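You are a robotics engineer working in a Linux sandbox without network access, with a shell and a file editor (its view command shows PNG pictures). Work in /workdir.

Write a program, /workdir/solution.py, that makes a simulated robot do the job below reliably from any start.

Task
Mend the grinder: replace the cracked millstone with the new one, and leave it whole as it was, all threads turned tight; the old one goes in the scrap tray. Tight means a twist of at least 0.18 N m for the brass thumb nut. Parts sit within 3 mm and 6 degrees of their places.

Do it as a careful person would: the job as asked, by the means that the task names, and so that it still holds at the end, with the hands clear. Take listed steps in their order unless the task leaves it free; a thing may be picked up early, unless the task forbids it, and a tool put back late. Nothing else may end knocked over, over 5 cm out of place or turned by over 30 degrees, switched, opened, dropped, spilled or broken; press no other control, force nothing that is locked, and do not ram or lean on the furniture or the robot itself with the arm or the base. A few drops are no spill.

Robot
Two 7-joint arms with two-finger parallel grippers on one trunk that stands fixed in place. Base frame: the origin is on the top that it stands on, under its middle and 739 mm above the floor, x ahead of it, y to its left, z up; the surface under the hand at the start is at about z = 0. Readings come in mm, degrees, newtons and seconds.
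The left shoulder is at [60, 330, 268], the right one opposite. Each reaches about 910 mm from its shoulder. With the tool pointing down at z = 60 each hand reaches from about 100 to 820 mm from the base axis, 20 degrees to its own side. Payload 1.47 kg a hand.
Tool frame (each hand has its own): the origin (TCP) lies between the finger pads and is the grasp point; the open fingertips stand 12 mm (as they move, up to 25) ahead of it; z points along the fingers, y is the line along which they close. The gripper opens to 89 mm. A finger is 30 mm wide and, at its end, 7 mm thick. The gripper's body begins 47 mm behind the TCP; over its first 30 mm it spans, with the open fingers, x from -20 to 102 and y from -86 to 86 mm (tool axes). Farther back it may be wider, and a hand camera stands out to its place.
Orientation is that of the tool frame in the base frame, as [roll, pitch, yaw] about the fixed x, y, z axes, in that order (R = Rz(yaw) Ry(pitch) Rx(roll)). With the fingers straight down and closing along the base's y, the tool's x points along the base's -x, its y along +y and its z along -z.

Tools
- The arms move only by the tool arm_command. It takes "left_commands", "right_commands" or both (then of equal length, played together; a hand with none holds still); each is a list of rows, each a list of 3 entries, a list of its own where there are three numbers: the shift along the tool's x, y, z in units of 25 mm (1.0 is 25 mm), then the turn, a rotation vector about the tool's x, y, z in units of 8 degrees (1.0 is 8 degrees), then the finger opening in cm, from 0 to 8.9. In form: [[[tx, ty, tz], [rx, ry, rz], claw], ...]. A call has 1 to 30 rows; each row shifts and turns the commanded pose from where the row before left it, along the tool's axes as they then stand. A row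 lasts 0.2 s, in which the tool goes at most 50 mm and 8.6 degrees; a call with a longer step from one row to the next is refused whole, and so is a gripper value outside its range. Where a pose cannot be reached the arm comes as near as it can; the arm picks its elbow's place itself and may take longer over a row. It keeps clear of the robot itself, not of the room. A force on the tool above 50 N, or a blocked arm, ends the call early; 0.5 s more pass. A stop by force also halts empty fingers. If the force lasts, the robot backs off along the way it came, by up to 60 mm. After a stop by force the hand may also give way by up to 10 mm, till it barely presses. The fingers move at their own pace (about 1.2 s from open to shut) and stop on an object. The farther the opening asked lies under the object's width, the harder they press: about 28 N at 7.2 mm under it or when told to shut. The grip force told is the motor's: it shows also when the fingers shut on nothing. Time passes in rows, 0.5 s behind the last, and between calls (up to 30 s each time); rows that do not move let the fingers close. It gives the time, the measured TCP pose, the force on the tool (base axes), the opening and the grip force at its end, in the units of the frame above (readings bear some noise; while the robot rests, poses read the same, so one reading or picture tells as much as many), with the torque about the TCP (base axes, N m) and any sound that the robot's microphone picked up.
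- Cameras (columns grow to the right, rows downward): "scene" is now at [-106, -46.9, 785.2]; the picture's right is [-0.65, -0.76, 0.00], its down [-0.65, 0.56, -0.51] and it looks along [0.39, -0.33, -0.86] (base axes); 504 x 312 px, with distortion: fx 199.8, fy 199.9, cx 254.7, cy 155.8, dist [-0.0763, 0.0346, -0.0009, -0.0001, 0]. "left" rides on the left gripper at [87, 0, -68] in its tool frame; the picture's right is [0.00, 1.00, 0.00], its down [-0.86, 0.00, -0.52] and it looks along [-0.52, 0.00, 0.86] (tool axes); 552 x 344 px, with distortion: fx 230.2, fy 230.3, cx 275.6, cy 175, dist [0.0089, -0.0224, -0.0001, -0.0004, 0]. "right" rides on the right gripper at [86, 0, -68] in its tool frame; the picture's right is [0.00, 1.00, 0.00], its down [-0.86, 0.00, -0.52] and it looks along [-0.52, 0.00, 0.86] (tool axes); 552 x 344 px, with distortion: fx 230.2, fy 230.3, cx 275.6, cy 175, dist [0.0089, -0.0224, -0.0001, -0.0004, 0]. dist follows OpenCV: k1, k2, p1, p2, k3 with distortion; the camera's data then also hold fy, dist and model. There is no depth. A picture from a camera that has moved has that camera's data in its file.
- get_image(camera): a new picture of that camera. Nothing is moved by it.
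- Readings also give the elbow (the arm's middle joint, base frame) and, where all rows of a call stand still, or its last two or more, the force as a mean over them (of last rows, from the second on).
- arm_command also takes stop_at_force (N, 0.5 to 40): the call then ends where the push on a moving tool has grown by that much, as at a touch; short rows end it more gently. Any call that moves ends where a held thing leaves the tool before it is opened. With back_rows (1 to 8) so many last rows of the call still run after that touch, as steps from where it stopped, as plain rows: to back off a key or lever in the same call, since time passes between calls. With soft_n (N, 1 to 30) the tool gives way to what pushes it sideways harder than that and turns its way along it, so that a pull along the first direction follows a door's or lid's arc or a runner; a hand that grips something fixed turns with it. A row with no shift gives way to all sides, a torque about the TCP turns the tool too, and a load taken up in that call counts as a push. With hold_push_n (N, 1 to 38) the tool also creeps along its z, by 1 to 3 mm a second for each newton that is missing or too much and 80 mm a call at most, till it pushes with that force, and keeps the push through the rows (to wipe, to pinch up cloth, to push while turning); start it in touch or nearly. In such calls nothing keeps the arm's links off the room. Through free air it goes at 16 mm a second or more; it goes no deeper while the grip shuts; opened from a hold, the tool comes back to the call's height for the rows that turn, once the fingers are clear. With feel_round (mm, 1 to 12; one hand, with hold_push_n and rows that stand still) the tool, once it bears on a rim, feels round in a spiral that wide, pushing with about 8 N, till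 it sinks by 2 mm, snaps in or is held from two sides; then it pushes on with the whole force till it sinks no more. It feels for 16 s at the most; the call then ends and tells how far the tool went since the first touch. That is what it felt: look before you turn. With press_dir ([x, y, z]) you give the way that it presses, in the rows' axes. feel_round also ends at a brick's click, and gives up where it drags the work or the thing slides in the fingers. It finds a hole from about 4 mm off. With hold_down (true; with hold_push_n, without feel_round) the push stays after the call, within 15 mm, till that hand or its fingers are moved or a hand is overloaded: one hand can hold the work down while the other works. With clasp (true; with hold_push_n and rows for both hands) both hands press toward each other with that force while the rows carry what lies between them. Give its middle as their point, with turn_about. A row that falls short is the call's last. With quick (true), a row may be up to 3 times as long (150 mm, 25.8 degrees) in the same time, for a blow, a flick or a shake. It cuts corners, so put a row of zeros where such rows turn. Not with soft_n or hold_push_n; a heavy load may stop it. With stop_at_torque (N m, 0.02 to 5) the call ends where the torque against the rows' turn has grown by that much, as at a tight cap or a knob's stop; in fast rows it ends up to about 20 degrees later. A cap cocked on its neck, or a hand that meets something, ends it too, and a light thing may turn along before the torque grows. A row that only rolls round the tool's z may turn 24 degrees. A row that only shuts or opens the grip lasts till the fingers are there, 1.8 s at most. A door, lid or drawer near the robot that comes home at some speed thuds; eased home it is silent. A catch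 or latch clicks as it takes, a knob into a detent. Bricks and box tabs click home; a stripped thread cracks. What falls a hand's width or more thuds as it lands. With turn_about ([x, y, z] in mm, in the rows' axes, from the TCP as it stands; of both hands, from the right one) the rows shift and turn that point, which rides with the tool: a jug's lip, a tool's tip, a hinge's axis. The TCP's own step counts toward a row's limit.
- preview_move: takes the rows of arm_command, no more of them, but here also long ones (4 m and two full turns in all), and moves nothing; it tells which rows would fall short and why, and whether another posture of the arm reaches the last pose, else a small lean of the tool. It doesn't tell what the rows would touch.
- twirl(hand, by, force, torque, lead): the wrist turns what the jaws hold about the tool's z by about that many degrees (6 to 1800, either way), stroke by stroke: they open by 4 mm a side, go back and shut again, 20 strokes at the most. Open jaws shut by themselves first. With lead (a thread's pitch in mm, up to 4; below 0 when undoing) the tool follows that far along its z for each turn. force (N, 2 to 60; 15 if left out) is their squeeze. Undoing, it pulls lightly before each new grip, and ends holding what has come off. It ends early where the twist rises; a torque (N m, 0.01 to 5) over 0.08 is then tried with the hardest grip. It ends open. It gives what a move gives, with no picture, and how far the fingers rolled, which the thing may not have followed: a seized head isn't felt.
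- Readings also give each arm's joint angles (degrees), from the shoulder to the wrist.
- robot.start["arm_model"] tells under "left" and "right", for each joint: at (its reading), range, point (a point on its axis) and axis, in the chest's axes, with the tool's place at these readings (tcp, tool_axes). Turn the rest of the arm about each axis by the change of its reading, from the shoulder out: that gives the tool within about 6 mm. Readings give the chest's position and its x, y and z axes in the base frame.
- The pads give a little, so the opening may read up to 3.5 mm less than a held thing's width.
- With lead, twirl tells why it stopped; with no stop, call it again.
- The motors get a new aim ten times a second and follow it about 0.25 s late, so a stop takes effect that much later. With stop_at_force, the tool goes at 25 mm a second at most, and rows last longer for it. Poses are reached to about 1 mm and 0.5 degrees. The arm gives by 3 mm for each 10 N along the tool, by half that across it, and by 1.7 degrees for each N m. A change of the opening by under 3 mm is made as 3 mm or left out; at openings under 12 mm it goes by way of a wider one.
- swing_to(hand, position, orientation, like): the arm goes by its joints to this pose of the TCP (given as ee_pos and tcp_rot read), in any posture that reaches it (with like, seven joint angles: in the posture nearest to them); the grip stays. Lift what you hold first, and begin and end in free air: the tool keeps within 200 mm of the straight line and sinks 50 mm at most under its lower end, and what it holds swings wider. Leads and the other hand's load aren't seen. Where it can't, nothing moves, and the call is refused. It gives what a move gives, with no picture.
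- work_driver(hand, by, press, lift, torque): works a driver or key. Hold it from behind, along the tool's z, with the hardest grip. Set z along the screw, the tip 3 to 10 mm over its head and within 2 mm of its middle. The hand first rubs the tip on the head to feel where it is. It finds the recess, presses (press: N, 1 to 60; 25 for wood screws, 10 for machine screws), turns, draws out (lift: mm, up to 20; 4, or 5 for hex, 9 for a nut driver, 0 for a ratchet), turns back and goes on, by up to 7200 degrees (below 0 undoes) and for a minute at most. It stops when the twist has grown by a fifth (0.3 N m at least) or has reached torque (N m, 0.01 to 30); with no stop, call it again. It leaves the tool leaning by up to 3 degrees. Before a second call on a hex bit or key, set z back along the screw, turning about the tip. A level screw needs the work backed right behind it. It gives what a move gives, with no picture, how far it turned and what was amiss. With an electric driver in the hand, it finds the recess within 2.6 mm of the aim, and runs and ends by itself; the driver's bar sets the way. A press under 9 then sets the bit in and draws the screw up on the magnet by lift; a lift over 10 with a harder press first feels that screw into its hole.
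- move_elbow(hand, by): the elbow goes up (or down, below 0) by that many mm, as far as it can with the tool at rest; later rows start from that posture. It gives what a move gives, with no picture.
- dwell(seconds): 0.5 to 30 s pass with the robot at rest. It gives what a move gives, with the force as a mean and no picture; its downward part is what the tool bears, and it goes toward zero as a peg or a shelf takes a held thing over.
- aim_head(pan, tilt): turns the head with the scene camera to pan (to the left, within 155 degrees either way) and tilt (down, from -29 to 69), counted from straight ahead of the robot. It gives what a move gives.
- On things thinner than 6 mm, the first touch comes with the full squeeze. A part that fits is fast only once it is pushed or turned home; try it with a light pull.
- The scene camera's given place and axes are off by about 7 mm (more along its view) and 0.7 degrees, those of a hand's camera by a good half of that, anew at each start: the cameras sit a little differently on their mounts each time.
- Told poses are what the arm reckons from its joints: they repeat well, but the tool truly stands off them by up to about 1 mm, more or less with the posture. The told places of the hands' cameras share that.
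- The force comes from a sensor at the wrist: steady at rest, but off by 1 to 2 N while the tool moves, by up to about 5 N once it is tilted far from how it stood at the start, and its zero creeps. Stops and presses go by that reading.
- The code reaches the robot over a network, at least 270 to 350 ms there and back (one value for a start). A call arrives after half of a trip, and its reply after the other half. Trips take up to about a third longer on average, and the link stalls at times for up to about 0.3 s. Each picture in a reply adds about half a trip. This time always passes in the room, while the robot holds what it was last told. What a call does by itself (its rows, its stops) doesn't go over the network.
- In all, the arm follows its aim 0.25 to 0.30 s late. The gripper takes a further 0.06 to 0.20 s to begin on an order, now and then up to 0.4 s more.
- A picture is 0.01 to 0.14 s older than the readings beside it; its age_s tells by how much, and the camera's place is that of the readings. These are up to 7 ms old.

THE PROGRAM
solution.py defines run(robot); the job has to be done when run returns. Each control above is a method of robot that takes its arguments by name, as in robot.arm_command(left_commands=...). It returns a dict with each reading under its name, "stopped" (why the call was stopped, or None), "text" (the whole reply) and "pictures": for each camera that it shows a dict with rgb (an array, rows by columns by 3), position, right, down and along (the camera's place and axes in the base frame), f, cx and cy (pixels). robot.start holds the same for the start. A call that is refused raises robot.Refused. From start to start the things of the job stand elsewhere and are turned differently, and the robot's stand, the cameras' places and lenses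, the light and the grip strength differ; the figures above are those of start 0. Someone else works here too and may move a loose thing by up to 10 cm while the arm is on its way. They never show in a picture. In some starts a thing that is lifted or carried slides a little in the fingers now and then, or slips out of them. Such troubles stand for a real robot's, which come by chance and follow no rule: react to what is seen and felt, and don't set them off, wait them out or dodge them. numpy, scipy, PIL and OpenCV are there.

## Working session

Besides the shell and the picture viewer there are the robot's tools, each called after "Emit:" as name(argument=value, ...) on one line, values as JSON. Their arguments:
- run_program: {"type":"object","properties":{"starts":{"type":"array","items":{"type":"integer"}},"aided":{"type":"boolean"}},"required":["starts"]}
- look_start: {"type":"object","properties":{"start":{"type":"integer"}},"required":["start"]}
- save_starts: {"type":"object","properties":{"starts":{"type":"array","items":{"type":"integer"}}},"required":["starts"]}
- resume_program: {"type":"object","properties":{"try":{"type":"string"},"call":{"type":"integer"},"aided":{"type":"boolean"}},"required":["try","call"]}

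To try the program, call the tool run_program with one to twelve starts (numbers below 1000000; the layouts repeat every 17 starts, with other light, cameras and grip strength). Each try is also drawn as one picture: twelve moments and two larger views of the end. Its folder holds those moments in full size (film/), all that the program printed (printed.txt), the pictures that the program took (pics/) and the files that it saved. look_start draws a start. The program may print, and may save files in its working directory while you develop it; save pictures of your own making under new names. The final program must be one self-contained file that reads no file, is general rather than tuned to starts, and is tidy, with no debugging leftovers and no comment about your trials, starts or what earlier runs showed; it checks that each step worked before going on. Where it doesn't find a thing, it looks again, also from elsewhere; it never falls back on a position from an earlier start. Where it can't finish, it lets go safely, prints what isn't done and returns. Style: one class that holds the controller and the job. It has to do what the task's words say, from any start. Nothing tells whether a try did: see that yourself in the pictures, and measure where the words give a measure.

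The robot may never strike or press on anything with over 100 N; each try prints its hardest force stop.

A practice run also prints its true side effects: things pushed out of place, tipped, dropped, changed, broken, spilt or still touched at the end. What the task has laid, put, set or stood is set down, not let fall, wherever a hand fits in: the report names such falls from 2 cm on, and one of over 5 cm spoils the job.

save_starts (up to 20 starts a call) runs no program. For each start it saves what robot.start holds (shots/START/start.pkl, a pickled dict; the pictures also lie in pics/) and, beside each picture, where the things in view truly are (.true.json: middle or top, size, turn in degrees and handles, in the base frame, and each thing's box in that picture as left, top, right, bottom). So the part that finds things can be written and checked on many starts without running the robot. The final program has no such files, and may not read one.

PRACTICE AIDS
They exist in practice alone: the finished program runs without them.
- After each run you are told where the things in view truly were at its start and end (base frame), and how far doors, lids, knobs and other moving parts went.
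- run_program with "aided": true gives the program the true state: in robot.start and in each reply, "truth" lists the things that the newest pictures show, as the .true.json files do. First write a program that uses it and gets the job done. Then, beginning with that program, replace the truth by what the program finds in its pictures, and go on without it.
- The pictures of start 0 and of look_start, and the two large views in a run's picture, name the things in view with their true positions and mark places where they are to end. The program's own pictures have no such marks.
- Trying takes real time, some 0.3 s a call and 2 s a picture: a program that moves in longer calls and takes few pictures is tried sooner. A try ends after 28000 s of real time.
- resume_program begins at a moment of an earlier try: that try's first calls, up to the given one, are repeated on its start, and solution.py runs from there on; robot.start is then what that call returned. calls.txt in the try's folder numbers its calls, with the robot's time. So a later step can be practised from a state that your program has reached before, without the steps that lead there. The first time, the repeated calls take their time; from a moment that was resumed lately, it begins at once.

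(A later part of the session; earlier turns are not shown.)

View /workdir/view/starts0.png

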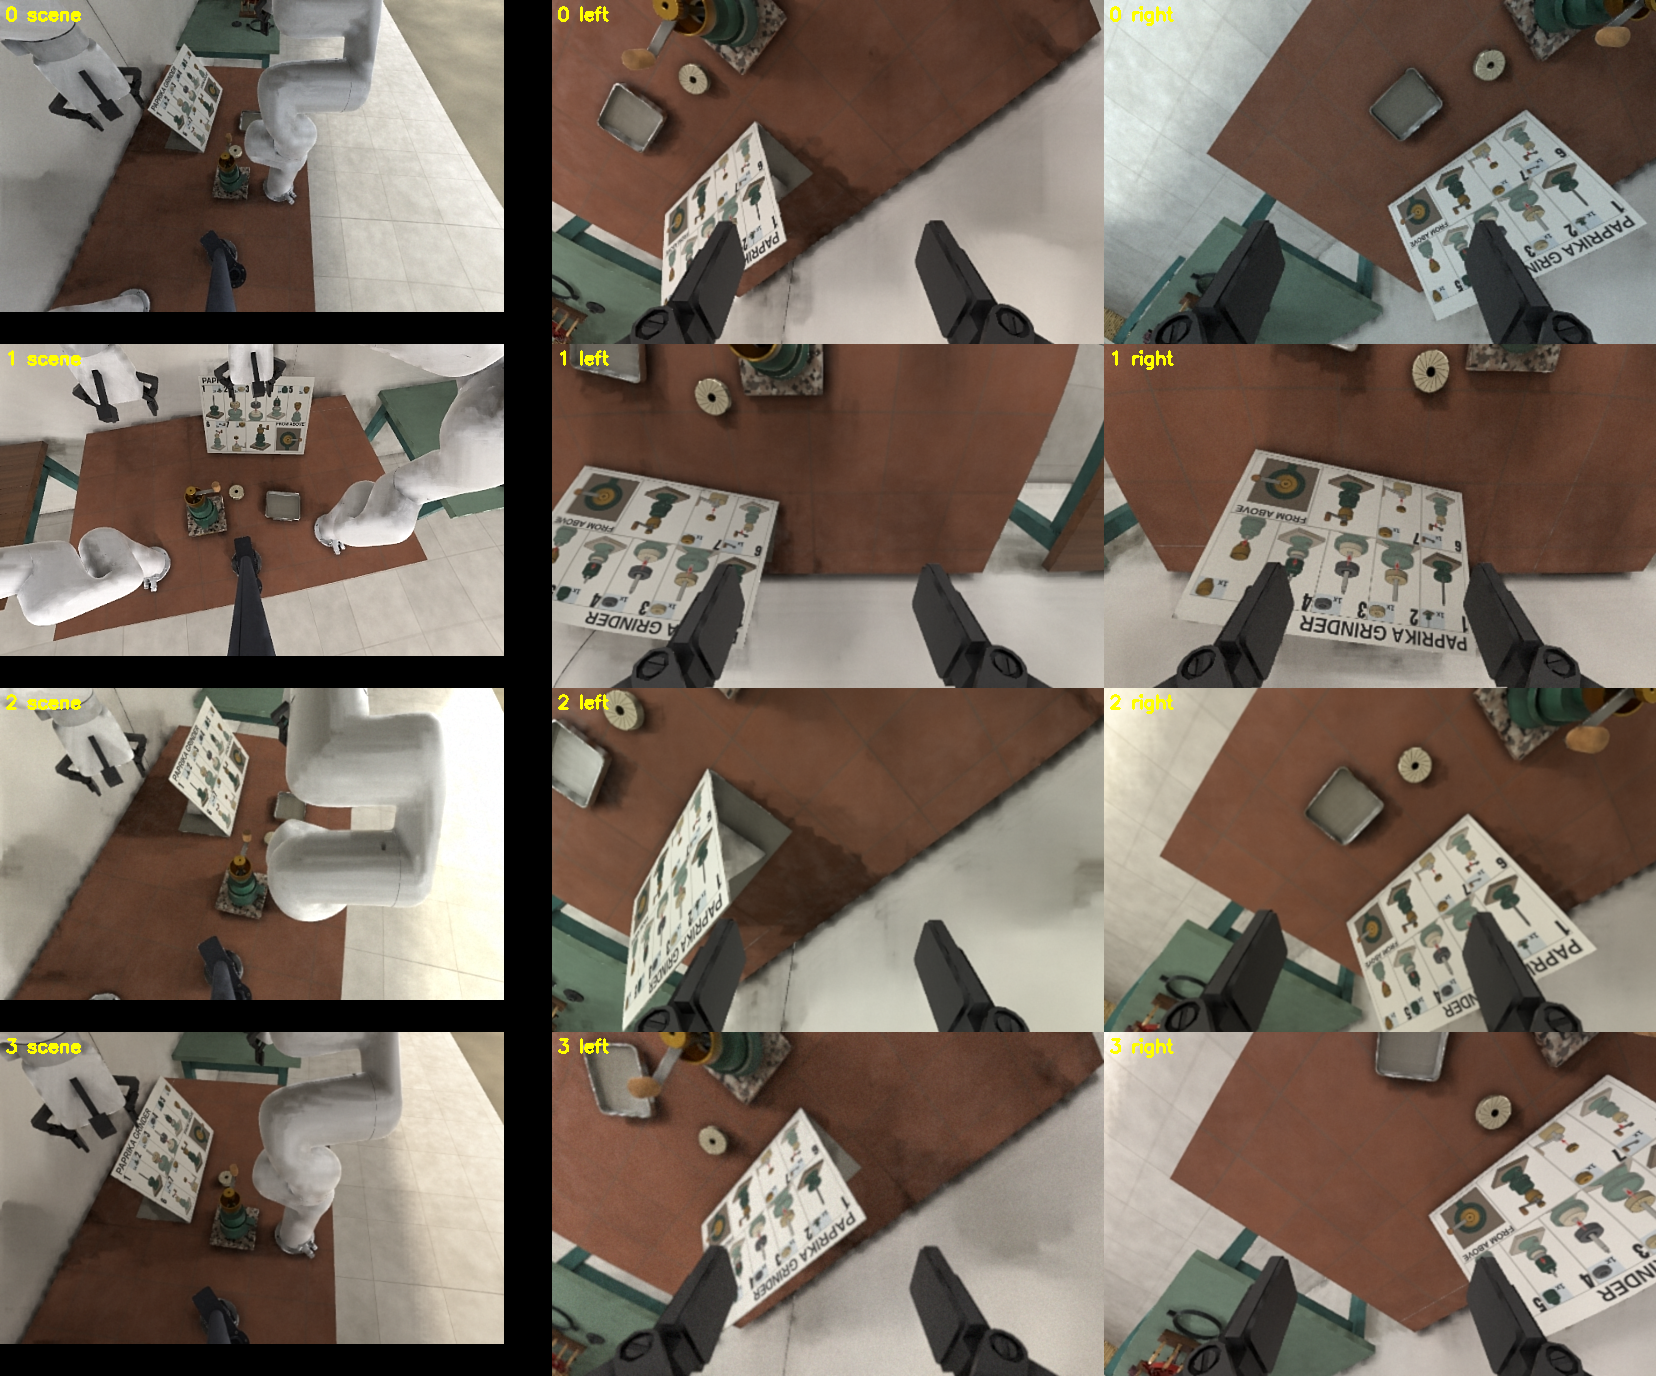

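View /workdir/view/starts2.png

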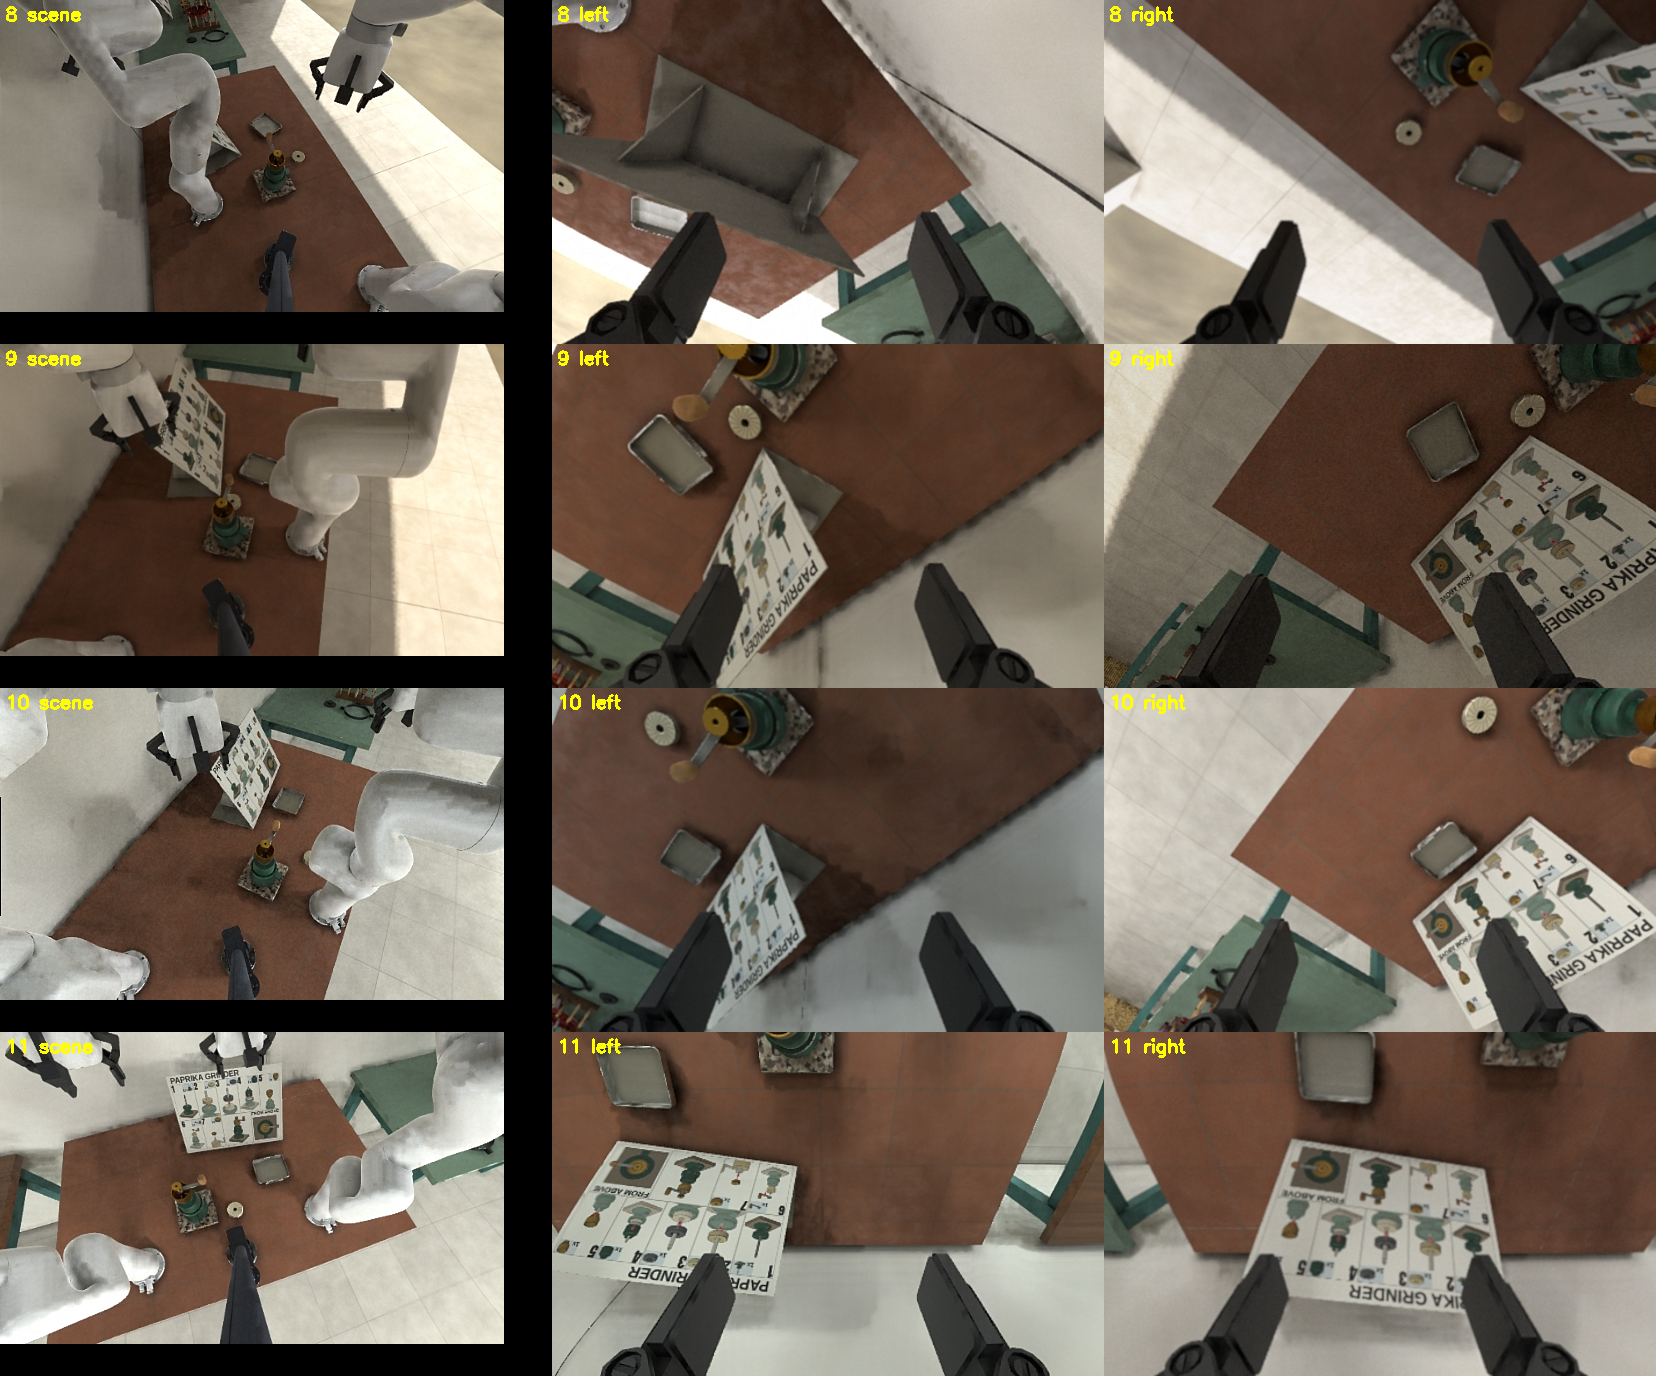

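View /workdir/view/starts3.png

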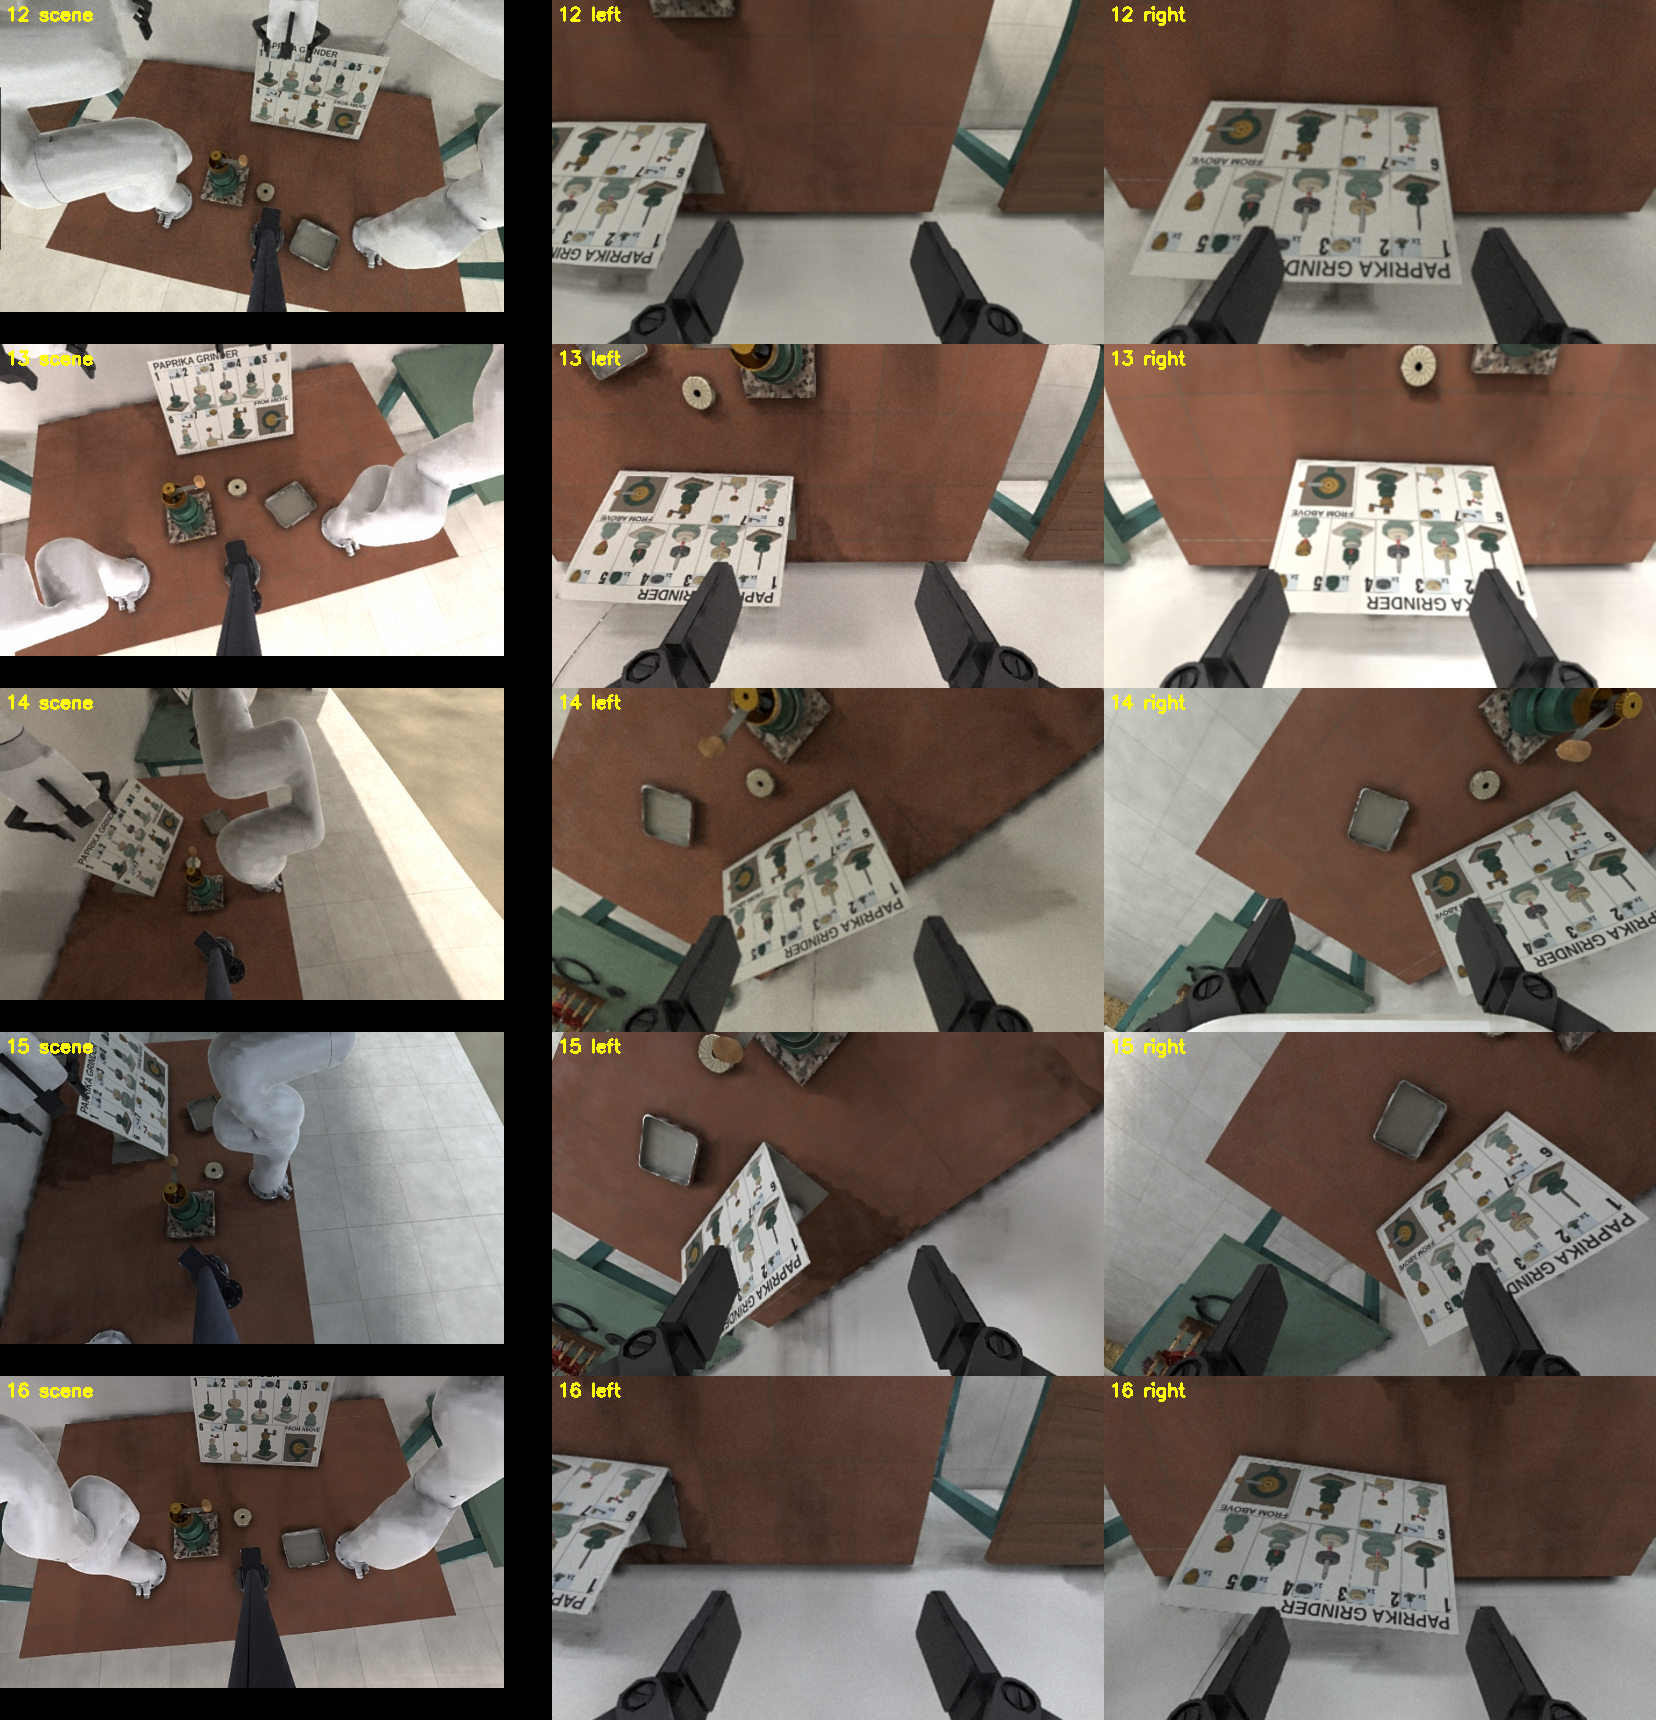

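```bash
cd /workdir; mkdir -p dev; cat > dev/lib.py <<'E'
import numpy as np, pickle, time
from scipy.spatial.transform import Rotation as Rot

def R_of(rpy): return Rot.from_euler('xyz', rpy, degrees=True).as_matrix()
def rpy_of(R): return Rot.from_matrix(R).as_euler('xyz', degrees=True)
def down(yaw, lean=0.0):
    """Tool down; yaw is the base direction of the tool's x (the camera side)."""
    return Rot.from_euler('z', yaw, degrees=True).as_matrix() @ np.diag([1., -1., -1.]) @ Rot.from_euler('y', lean, degrees=True).as_matrix()
CAM = np.array([87., 0, -68])

class Dev:
    def __init__(s, robot):
        s.r = robot; s.st = robot.start; s.n = 0; s.log = []
        s.claw = {h: s.st[h + '_opening'] / 10 for h in ('left', 'right')}
    def pose(s, h): return np.array(s.st[h + '_ee_pos']), R_of(s.st[h + '_tcp_rot'])
    def note(s, rep, tag=''):
        s.st = {**s.st, **rep}
        return rep
    def show(s, h, tag=''):
        t = s.st
        print(tag, 't', t['time_s'], t[h + '_ee_pos'], t[h + '_tcp_rot'], 'F', t[h + '_ft_force'], 'T', t[h + '_ft_torque'], 'op', t[h + '_opening'], t[h + '_grasp_force'], 'q', t[h + '_joint angles'], 'stop', t.get('stopped'))
    def rows(s, h, p, R, claw=None, step=40., ang=8.):
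        p0, R0 = s.pose(h)
        claw = s.claw[h] if claw is None else claw
        claw = min(8.9, claw)
        rv = Rot.from_matrix(R0.T @ R).as_rotvec(degrees=True)
        n = int(max(1, np.ceil(np.linalg.norm(p - p0) / step), np.ceil(np.linalg.norm(rv) / ang)))
        out = []
        for i in range(n):
            Ri = R0 @ Rot.from_rotvec(rv * i / n, degrees=True).as_matrix()
            out.append([list(Ri.T @ (p - p0) / n / 25), list(rv / n / 8), claw])
        return out
    def go(s, h, p, R=None, claw=None, step=40., **kw):
        p = np.array(p, float)
        R = s.pose(h)[1] if R is None else R
        rows = s.rows(h, p, R, claw, step)
        if claw is not None: s.claw[h] = claw
        for i in range(0, len(rows), 30):
            rep = s.note(s.r.arm_command(**{h + '_commands': rows[i:i + 30]}, **kw))
            if rep['stopped']: break
        return rep
    def grip(s, h, mm):
        s.claw[h] = mm / 10
        return s.note(s.r.arm_command(**{h + '_commands': [[[0, 0, 0], [0, 0, 0], mm / 10]]}))
    def pic(s, cam, tag=''):
        rep = s.note(s.r.get_image(camera=cam))
        s.log.append((tag, cam, rep))
        pickle.dump(s.log, open('log.pkl', 'wb'))
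        return rep['pictures'][cam]
    def look(s, h, campos, target, up=(0, 0, 1)):
        """Pose with the camera at campos looking at target; the tool's z points as far down as it can."""
        a = np.array(target, float) - campos; a /= np.linalg.norm(a)
        d = np.array(up, float) - a * (a @ np.array(up, float)); d /= np.linalg.norm(d)
        Cw = np.stack([np.cross(d, a), d, a], 1)
        Ct = np.array([[0, 1, 0], [-0.856, 0, -0.517], [-0.517, 0, 0.856]]).T
        R = Rot.from_matrix(Cw @ Ct.T).as_matrix()
        return np.array(campos) - R @ CAM, R
E
cat > dev/e1.py <<'E'
def run(robot):
    d = Dev(robot); h = 'right'
    print(robot.start.keys())
    c = np.array([545., -140, 0]); yaw = np.radians(-102)
    u = np.array([np.cos(yaw), np.sin(yaw), 0]); back = np.array([-u[1], u[0], 0])
    n = -back * 0.9 + np.array([0, 0, 0.43])
    mid = c + np.array([0, 0, 133]) - back * 30
    for k, (du, dz, dist) in enumerate([(0, 20, 260), (-110, 50, 175), (0, 50, 175), (110, 50, 175), (110, -30, 190), (-110, -30, 190)]):
        t = mid + u * du + np.array([0, 0, dz]) + back * dz * 0.5
        nn = -back * 0.75 + np.array([0, 0, 0.66])
        p, R = d.look(h, t + nn * dist, t)
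        rep = d.go(h, p, R); d.show(h, f'leaf{k} {p.round()}')
        if k == 0: print(rep['text'], rep.keys(), rep['pictures'].keys())
        d.pic(h, f'leaf{k}')
    d.go(h, [330, -150, 380], down(180))
    h = 'left'
    g = np.array([205., 120, 0])
    for k, (yaw, rad, z, tz) in enumerate([(180, 60, 380, 200), (120, 90, 370, 180), (60, 90, 370, 180), (60, 170, 260, 150), (30, 170, 230, 150), (0, 170, 220, 130)]):
        e = np.array([np.cos(np.radians(yaw)), np.sin(np.radians(yaw)), 0])
        p, R = d.look(h, g + e * rad + [0, 0, z], g + [0, 0, tz])
        print(robot.preview_move(left_commands=d.rows(h, p, R)[:30])['text'])
        rep = d.go(h, p, R); d.show(h, f'g{k} {p.round()}')
        d.pic(h, f'g{k}')
E
cat dev/lib.py dev/e1.py > solution.py
```

```text
(no output)
```

Emit:
run_program(starts=[1], aided=true)

```text
start 1: the program ran to its end; ended at 34 s after 31 calls; force stops 0; side effects: none; picture: runs/002_start1/film.png
truly, at the start (base frame, mm): new millstone middle [279.0, -9.0, 9.0], turned -13.0 degrees; grey runner stone middle [205.0, 120.0, 112.0], turned -90.0 degrees; stone cover middle [205.0, 120.0, 116.0], turned -90.0 degrees; grinder hopper middle [205.0, 120.0, 163.0], turned -90.0 degrees; grinder crank middle [205.0, 82.0, 219.0], turned -90.0 degrees; brass thumb nut middle [205.0, 120.0, 219.0], turned -90.0 degrees; scrap top [186.0, -175.0, 4.0], turned -106.0 degrees; grinder leaflet middle [545.0, -140.0, 133.0], turned -102.0 degrees; grinder base middle [205.0, 120.0, 109.0], turned -90.0 degrees; scrap tray middle [186.0, -175.0, 11.0], turned -106.0 degrees
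truly, at the end (base frame, mm): new millstone middle [279.0, -9.0, 9.0], turned -13.0 degrees; stone cover middle [205.0, 120.0, 116.0], turned -90.0 degrees; grinder hopper middle [205.0, 120.0, 163.0], turned -90.0 degrees; grinder crank middle [205.0, 82.0, 219.0], turned -90.0 degrees; brass thumb nut middle [205.0, 120.0, 219.0], turned -90.0 degrees; scrap top [186.0, -175.0, 4.0], turned -106.0 degrees; grinder base middle [205.0, 120.0, 109.0], turned -90.0 degrees; grinder leaflet middle [545.0, -140.0, 133.0], turned -102.0 degrees; scrap tray middle [186.0, -175.0, 11.0], turned -106.0 degrees
] stop None
leaf2 [ 513. -133.  260.] t 5.7 [512.1, -134.0, 260.4] [179.6, 17.8, 167.9] F [0.8, -0.3, -0.9] T [0.05, 0.07, 0.0] op 88.9 0.1 q [37.9, -6.7, -10.1, 123.4, -15.8, 50.1, -131.5] stop None
leaf3 [ 490. -241.  260.] t 8.6 [490.4, -239.5, 260.6] [-179.5, 17.5, 168.1] F [0.9, -0.1, -0.4] T [0.03, 0.11, -0.01] op 88.9 0.1 q [32.6, -18.5, -15.9, 134.3, -18.2, 49.6, -141.1] stop None
leaf4 [ 440. -230.  190.] t 10.7 [440.0, -230.0, 190.1] [179.9, 17.6, 167.8] F [0.7, 0.2, -0.6] T [-0.02, 0.1, -0.02] op 88.9 0.0 q [33.6, -22.8, -15.5, 149.8, -23.7, 39.2, -132.6] stop None
leaf5 [486. -15. 190.] t 14.1 [484.6, -16.4, 189.5] [180.0, 17.3, 168.3] F [0.4, -0.3, -0.5] T [0.05, 0.04, 0.0] op 88.9 0.0 q [43.0, 6.5, -2.1, 119.3, -19.2, 45.2, -114.9] stop None
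every row is in reach
g0 [215. 120. 295.] t 20.1 [214.2, 120.0, 294.5] [179.8, -12.6, -179.8] F [0.3, -0.3, 0.1] T [0.04, 0.05, -0.01] op 88.9 0.1 q [63.7, -37.4, -13.5, 137.1, 1.8, 87.2, -126.7] stop None
every row is in reach
g1 [200. 129. 294.] t 23.6 [200.5, 128.5, 292.8] [-179.8, -5.5, 119.9] F [-0.1, -0.5, -0.5] T [0.09, -0.01, -0.01] op 88.9 0.0 q [83.4, -45.2, -19.5, 140.1, -12.5, 88.9, -169.2] stop None
every row is in reach
g2 [210. 129. 294.] t 27.0 [210.5, 128.8, 294.3] [-179.8, -5.6, 59.7] F [0.1, -0.5, -0.2] T [0.07, 0.02, 0.0] op 88.9 0.2 q [156.5, -88.4, -38.5, 134.0, -47.1, 128.5, -175.6] stop None
left hand would fall short: row 3, 4 (row 3: joint 2, 7 at its end (1 is at the shoulder); short by 17.0 mm and 7.0 degrees; another posture of the arm reaches the last pose)
g3 [236. 174. 237.] t 29.5 [223.3, 153.5, 264.1] [-179.9, 11.1, 60.4] F [-0.1, -0.2, 0.0] T [0.03, -0.01, 0.01] op 88.9 0.1 q [156.9, -115.5, -29.4, 142.6, -52.1, 134.0, -175.2] stop None
left hand would fall short: row 1, 2, 3, 4, 5 (row 1: joint 2, 7 at its end (1 is at the shoulder); short by 11.0 mm and 7.0 degrees; another posture of the arm reaches the last pose)
g4 [257. 150. 222.] t 31.6 [223.5, 153.5, 265.3] [-180.0, 11.5, 59.8] F [0.0, -0.2, 0.1] T [0.05, -0.01, 0.0] op 88.9 0.1 q [157.0, -115.7, -29.1, 142.5, -52.0, 133.9, -175.7] stop None
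left hand would fall short: row 1, 2, 3, 4, 5, 6, 7, 8 (row 1: joint 2, 7 at its end (1 is at the shoulder); short by 10.0 mm and 7.0 degrees; another posture of the arm reaches the last pose)
g5 [265. 120. 206.] t 33.6 [223.4, 152.5, 265.1] [-180.0, 11.4, 59.8] F [0.2, -0.3, 0.1] T [0.06, 0.02, 0.0] op 88.9 0.1 q [157.1, -115.6, -29.3, 142.5, -52.1, 133.9, -175.7] stop None
```

```bash
cd /workdir; ls runs/002_start1 runs/002_start1/pics | head -70; head -c 2500 runs/002_start1/printed.txt; cat > dev/mont.py <<'E'
import sys,cv2,numpy as np
out=sys.argv[1]; cols=int(sys.argv[2]); sc=float(sys.argv[3]); fs=sys.argv[4:]
ims=[]
for f in fs:
    im=cv2.imread(f); o=np.zeros((344,552,3),np.uint8); im=im[:344,:552]; o[:im.shape[0],:im.shape[1]]=im
    o=cv2.resize(o,None,fx=sc,fy=sc,interpolation=cv2.INTER_CUBIC if sc>1 else cv2.INTER_AREA)
    cv2.putText(o,f.split('/')[-1][:-4],(4,14),0,0.45,(0,255,255),1); ims.append(o)
while len(ims)%cols: ims.append(np.zeros_like(ims[0]))
cv2.imwrite(out,np.vstack([np.hstack(ims[i:i+cols]) for i in range(0,len(ims),cols)]))
E
```

```text
runs/002_start1:
calls.txt
film
film.png
log.pkl
pics
printed.txt
solution.py

runs/002_start1/pics:
000_left.json
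000_left.png
000_right.json
000_right.png
000_scene.json
000_scene.png
002_right.json
002_right.png
004_right.json
004_right.png
007_right.json
007_right.png
009_right.json
009_right.png
011_right.json
011_right.png
014_right.json
014_right.png
019_left.json
019_left.png
023_left.json
023_left.png
026_left.json
026_left.png
030_left.json
030_left.png
033_left.json
033_left.png
036_left.json
036_left.png
dict_keys(['stopped', 'text', 'time_s', 'left_ee_pos', 'left_tcp_rot', 'left_ft_force', 'left_ft_torque', 'left_opening', 'left_grasp_force', 'left_joint angles', 'left_elbow', 'right_ee_pos', 'right_tcp_rot', 'right_ft_force', 'right_ft_torque', 'right_opening', 'right_grasp_force', 'right_joint angles', 'right_elbow', 'chest position', 'chest axes', 'head pan, tilt', 'truth', 'pictures', 'arm_model'])
leaf0 [ 436. -117.  286.] t 1.3 [435.6, -116.6, 286.8] [-179.8, 17.3, 168.1] F [0.7, 0.0, 0.1] T [0.01, 0.08, 0.0] op 88.9 0.0 q [43.4, -18.1, -7.1, 129.3, -17.9, 58.3, -123.6] stop None
time_s: 1.3
left_ee_pos: [338.5, 196.9, 412.9]
left_tcp_rot: [180.0, -0.1, -179.9]
left_ft_force: [0.0, 0.1, -0.1]
left_ft_torque: [0.0, 0.0, 0.01]
left_opening: 88.9
left_grasp_force: 0.0
left_joint angles: [60.2, -33.4, -22.1, 113.7, -12.0, 97.6, -140.1]
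left_elbow: [16.9, 445.0, 539.0]
right_ee_pos: [435.6, -116.6, 286.8]
right_tcp_rot: [-179.8, 17.3, 168.1]
right_ft_force: [0.7, 0.0, 0.1]
right_ft_torque: [0.01, 0.08, 0.0]
right_opening: 88.9
right_grasp_force: 0.0
right_joint angles: [43.4, -18.1, -7.1, 129.3, -17.9, 58.3, -123.6]
right_elbow: [33.9, -363.1, 562.9]
right joints allow a turn about the tool's z of: [350.0, -60.0]
chest position: [0.1, 0.0, 267.9]
chest axes: [[1.0, 0.0, 0.0], [0.0, 1.0, 0.0], [0.0, 0.0, 1.0]]
head pan, tilt: [-10.9, 67.3] dict_keys(['stopped', 'text', 'time_s', 'left_ee_pos', 'left_tcp_rot', 'left_ft_force', 'left_ft_torque', 'left_opening', 'left_grasp_force', 'left_joint angles', 'left_elbow', 'right_ee_pos', 'right_tcp_rot', 'right_ft_force', 'right_ft_torque', 'right_opening', 'right_grasp_force', 'right_joint angles', 'right_elbow', "right joints allow a turn about the tool's z of", 'chest position', 'chest axes', 'head pan, tilt', 'truth', 'pictures']) dict_keys([])
leaf1 [536. -26. 260.] t 3.6 [536.9, -25.5, 259.1] [179.8, 17.6, 167.9] F [0.4, -0.1, -0.6] T [0.02, 0.03, 0.0] op 88.9 0.0 q [43.2, 8.7, -6.6, 105.3, -14.7, 55.0, -123.9] stop None
leaf2 [ 513. -133.  260.] t 5.7 [512.1, -134.0, 260.4] [179.6, 17.8, 167.9] F [0.8, -0.3, -0.9] T [0.05, 0.07, 0.0] op 88.9 0.1 q [37.9, -6.7, -10.1, 123.4, -15.8, 50.1, -131.5] stop None
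leaf3 [ 490. -241.  260.] t 8.6 [490.4, -239.5, 260.6] [-179.5, 17.5, 168.1] F [0.9, -0.1, -0.4] T [0.03, 0.11, -0.01] op 88.9 0.1 q [32.6, -18.5, -15.9, 134.3, -18.2, 49.6, -141.1] stop None
leaf4 [ 440. -230.  190.] t 10.7 [440.0, -230.0, 190.1] [179.9, 17.6, 167.8] F [0.7, 0.2, -0.6] T [-0.02, 0.1, -0.02
```

```bash
cd /workdir; python3 - <<'E'
import cv2,numpy as np
ims=[cv2.resize(cv2.imread(f'runs/002_start1/pics/{n}_right.png')[::-1,::-1],None,fx=1.6,fy=1.6,interpolation=cv2.INTER_CUBIC) for n in ['002','004','007','009','011','014']]
cv2.imwrite('view/a.png',np.vstack([np.hstack(ims[i:i+2]) for i in (0,2,4)]))
E
python3 dev/mont.py view/b.png 2 1.6 runs/002_start1/pics/0{19,23,26,30}_left.png
```

```text
(no output)
```

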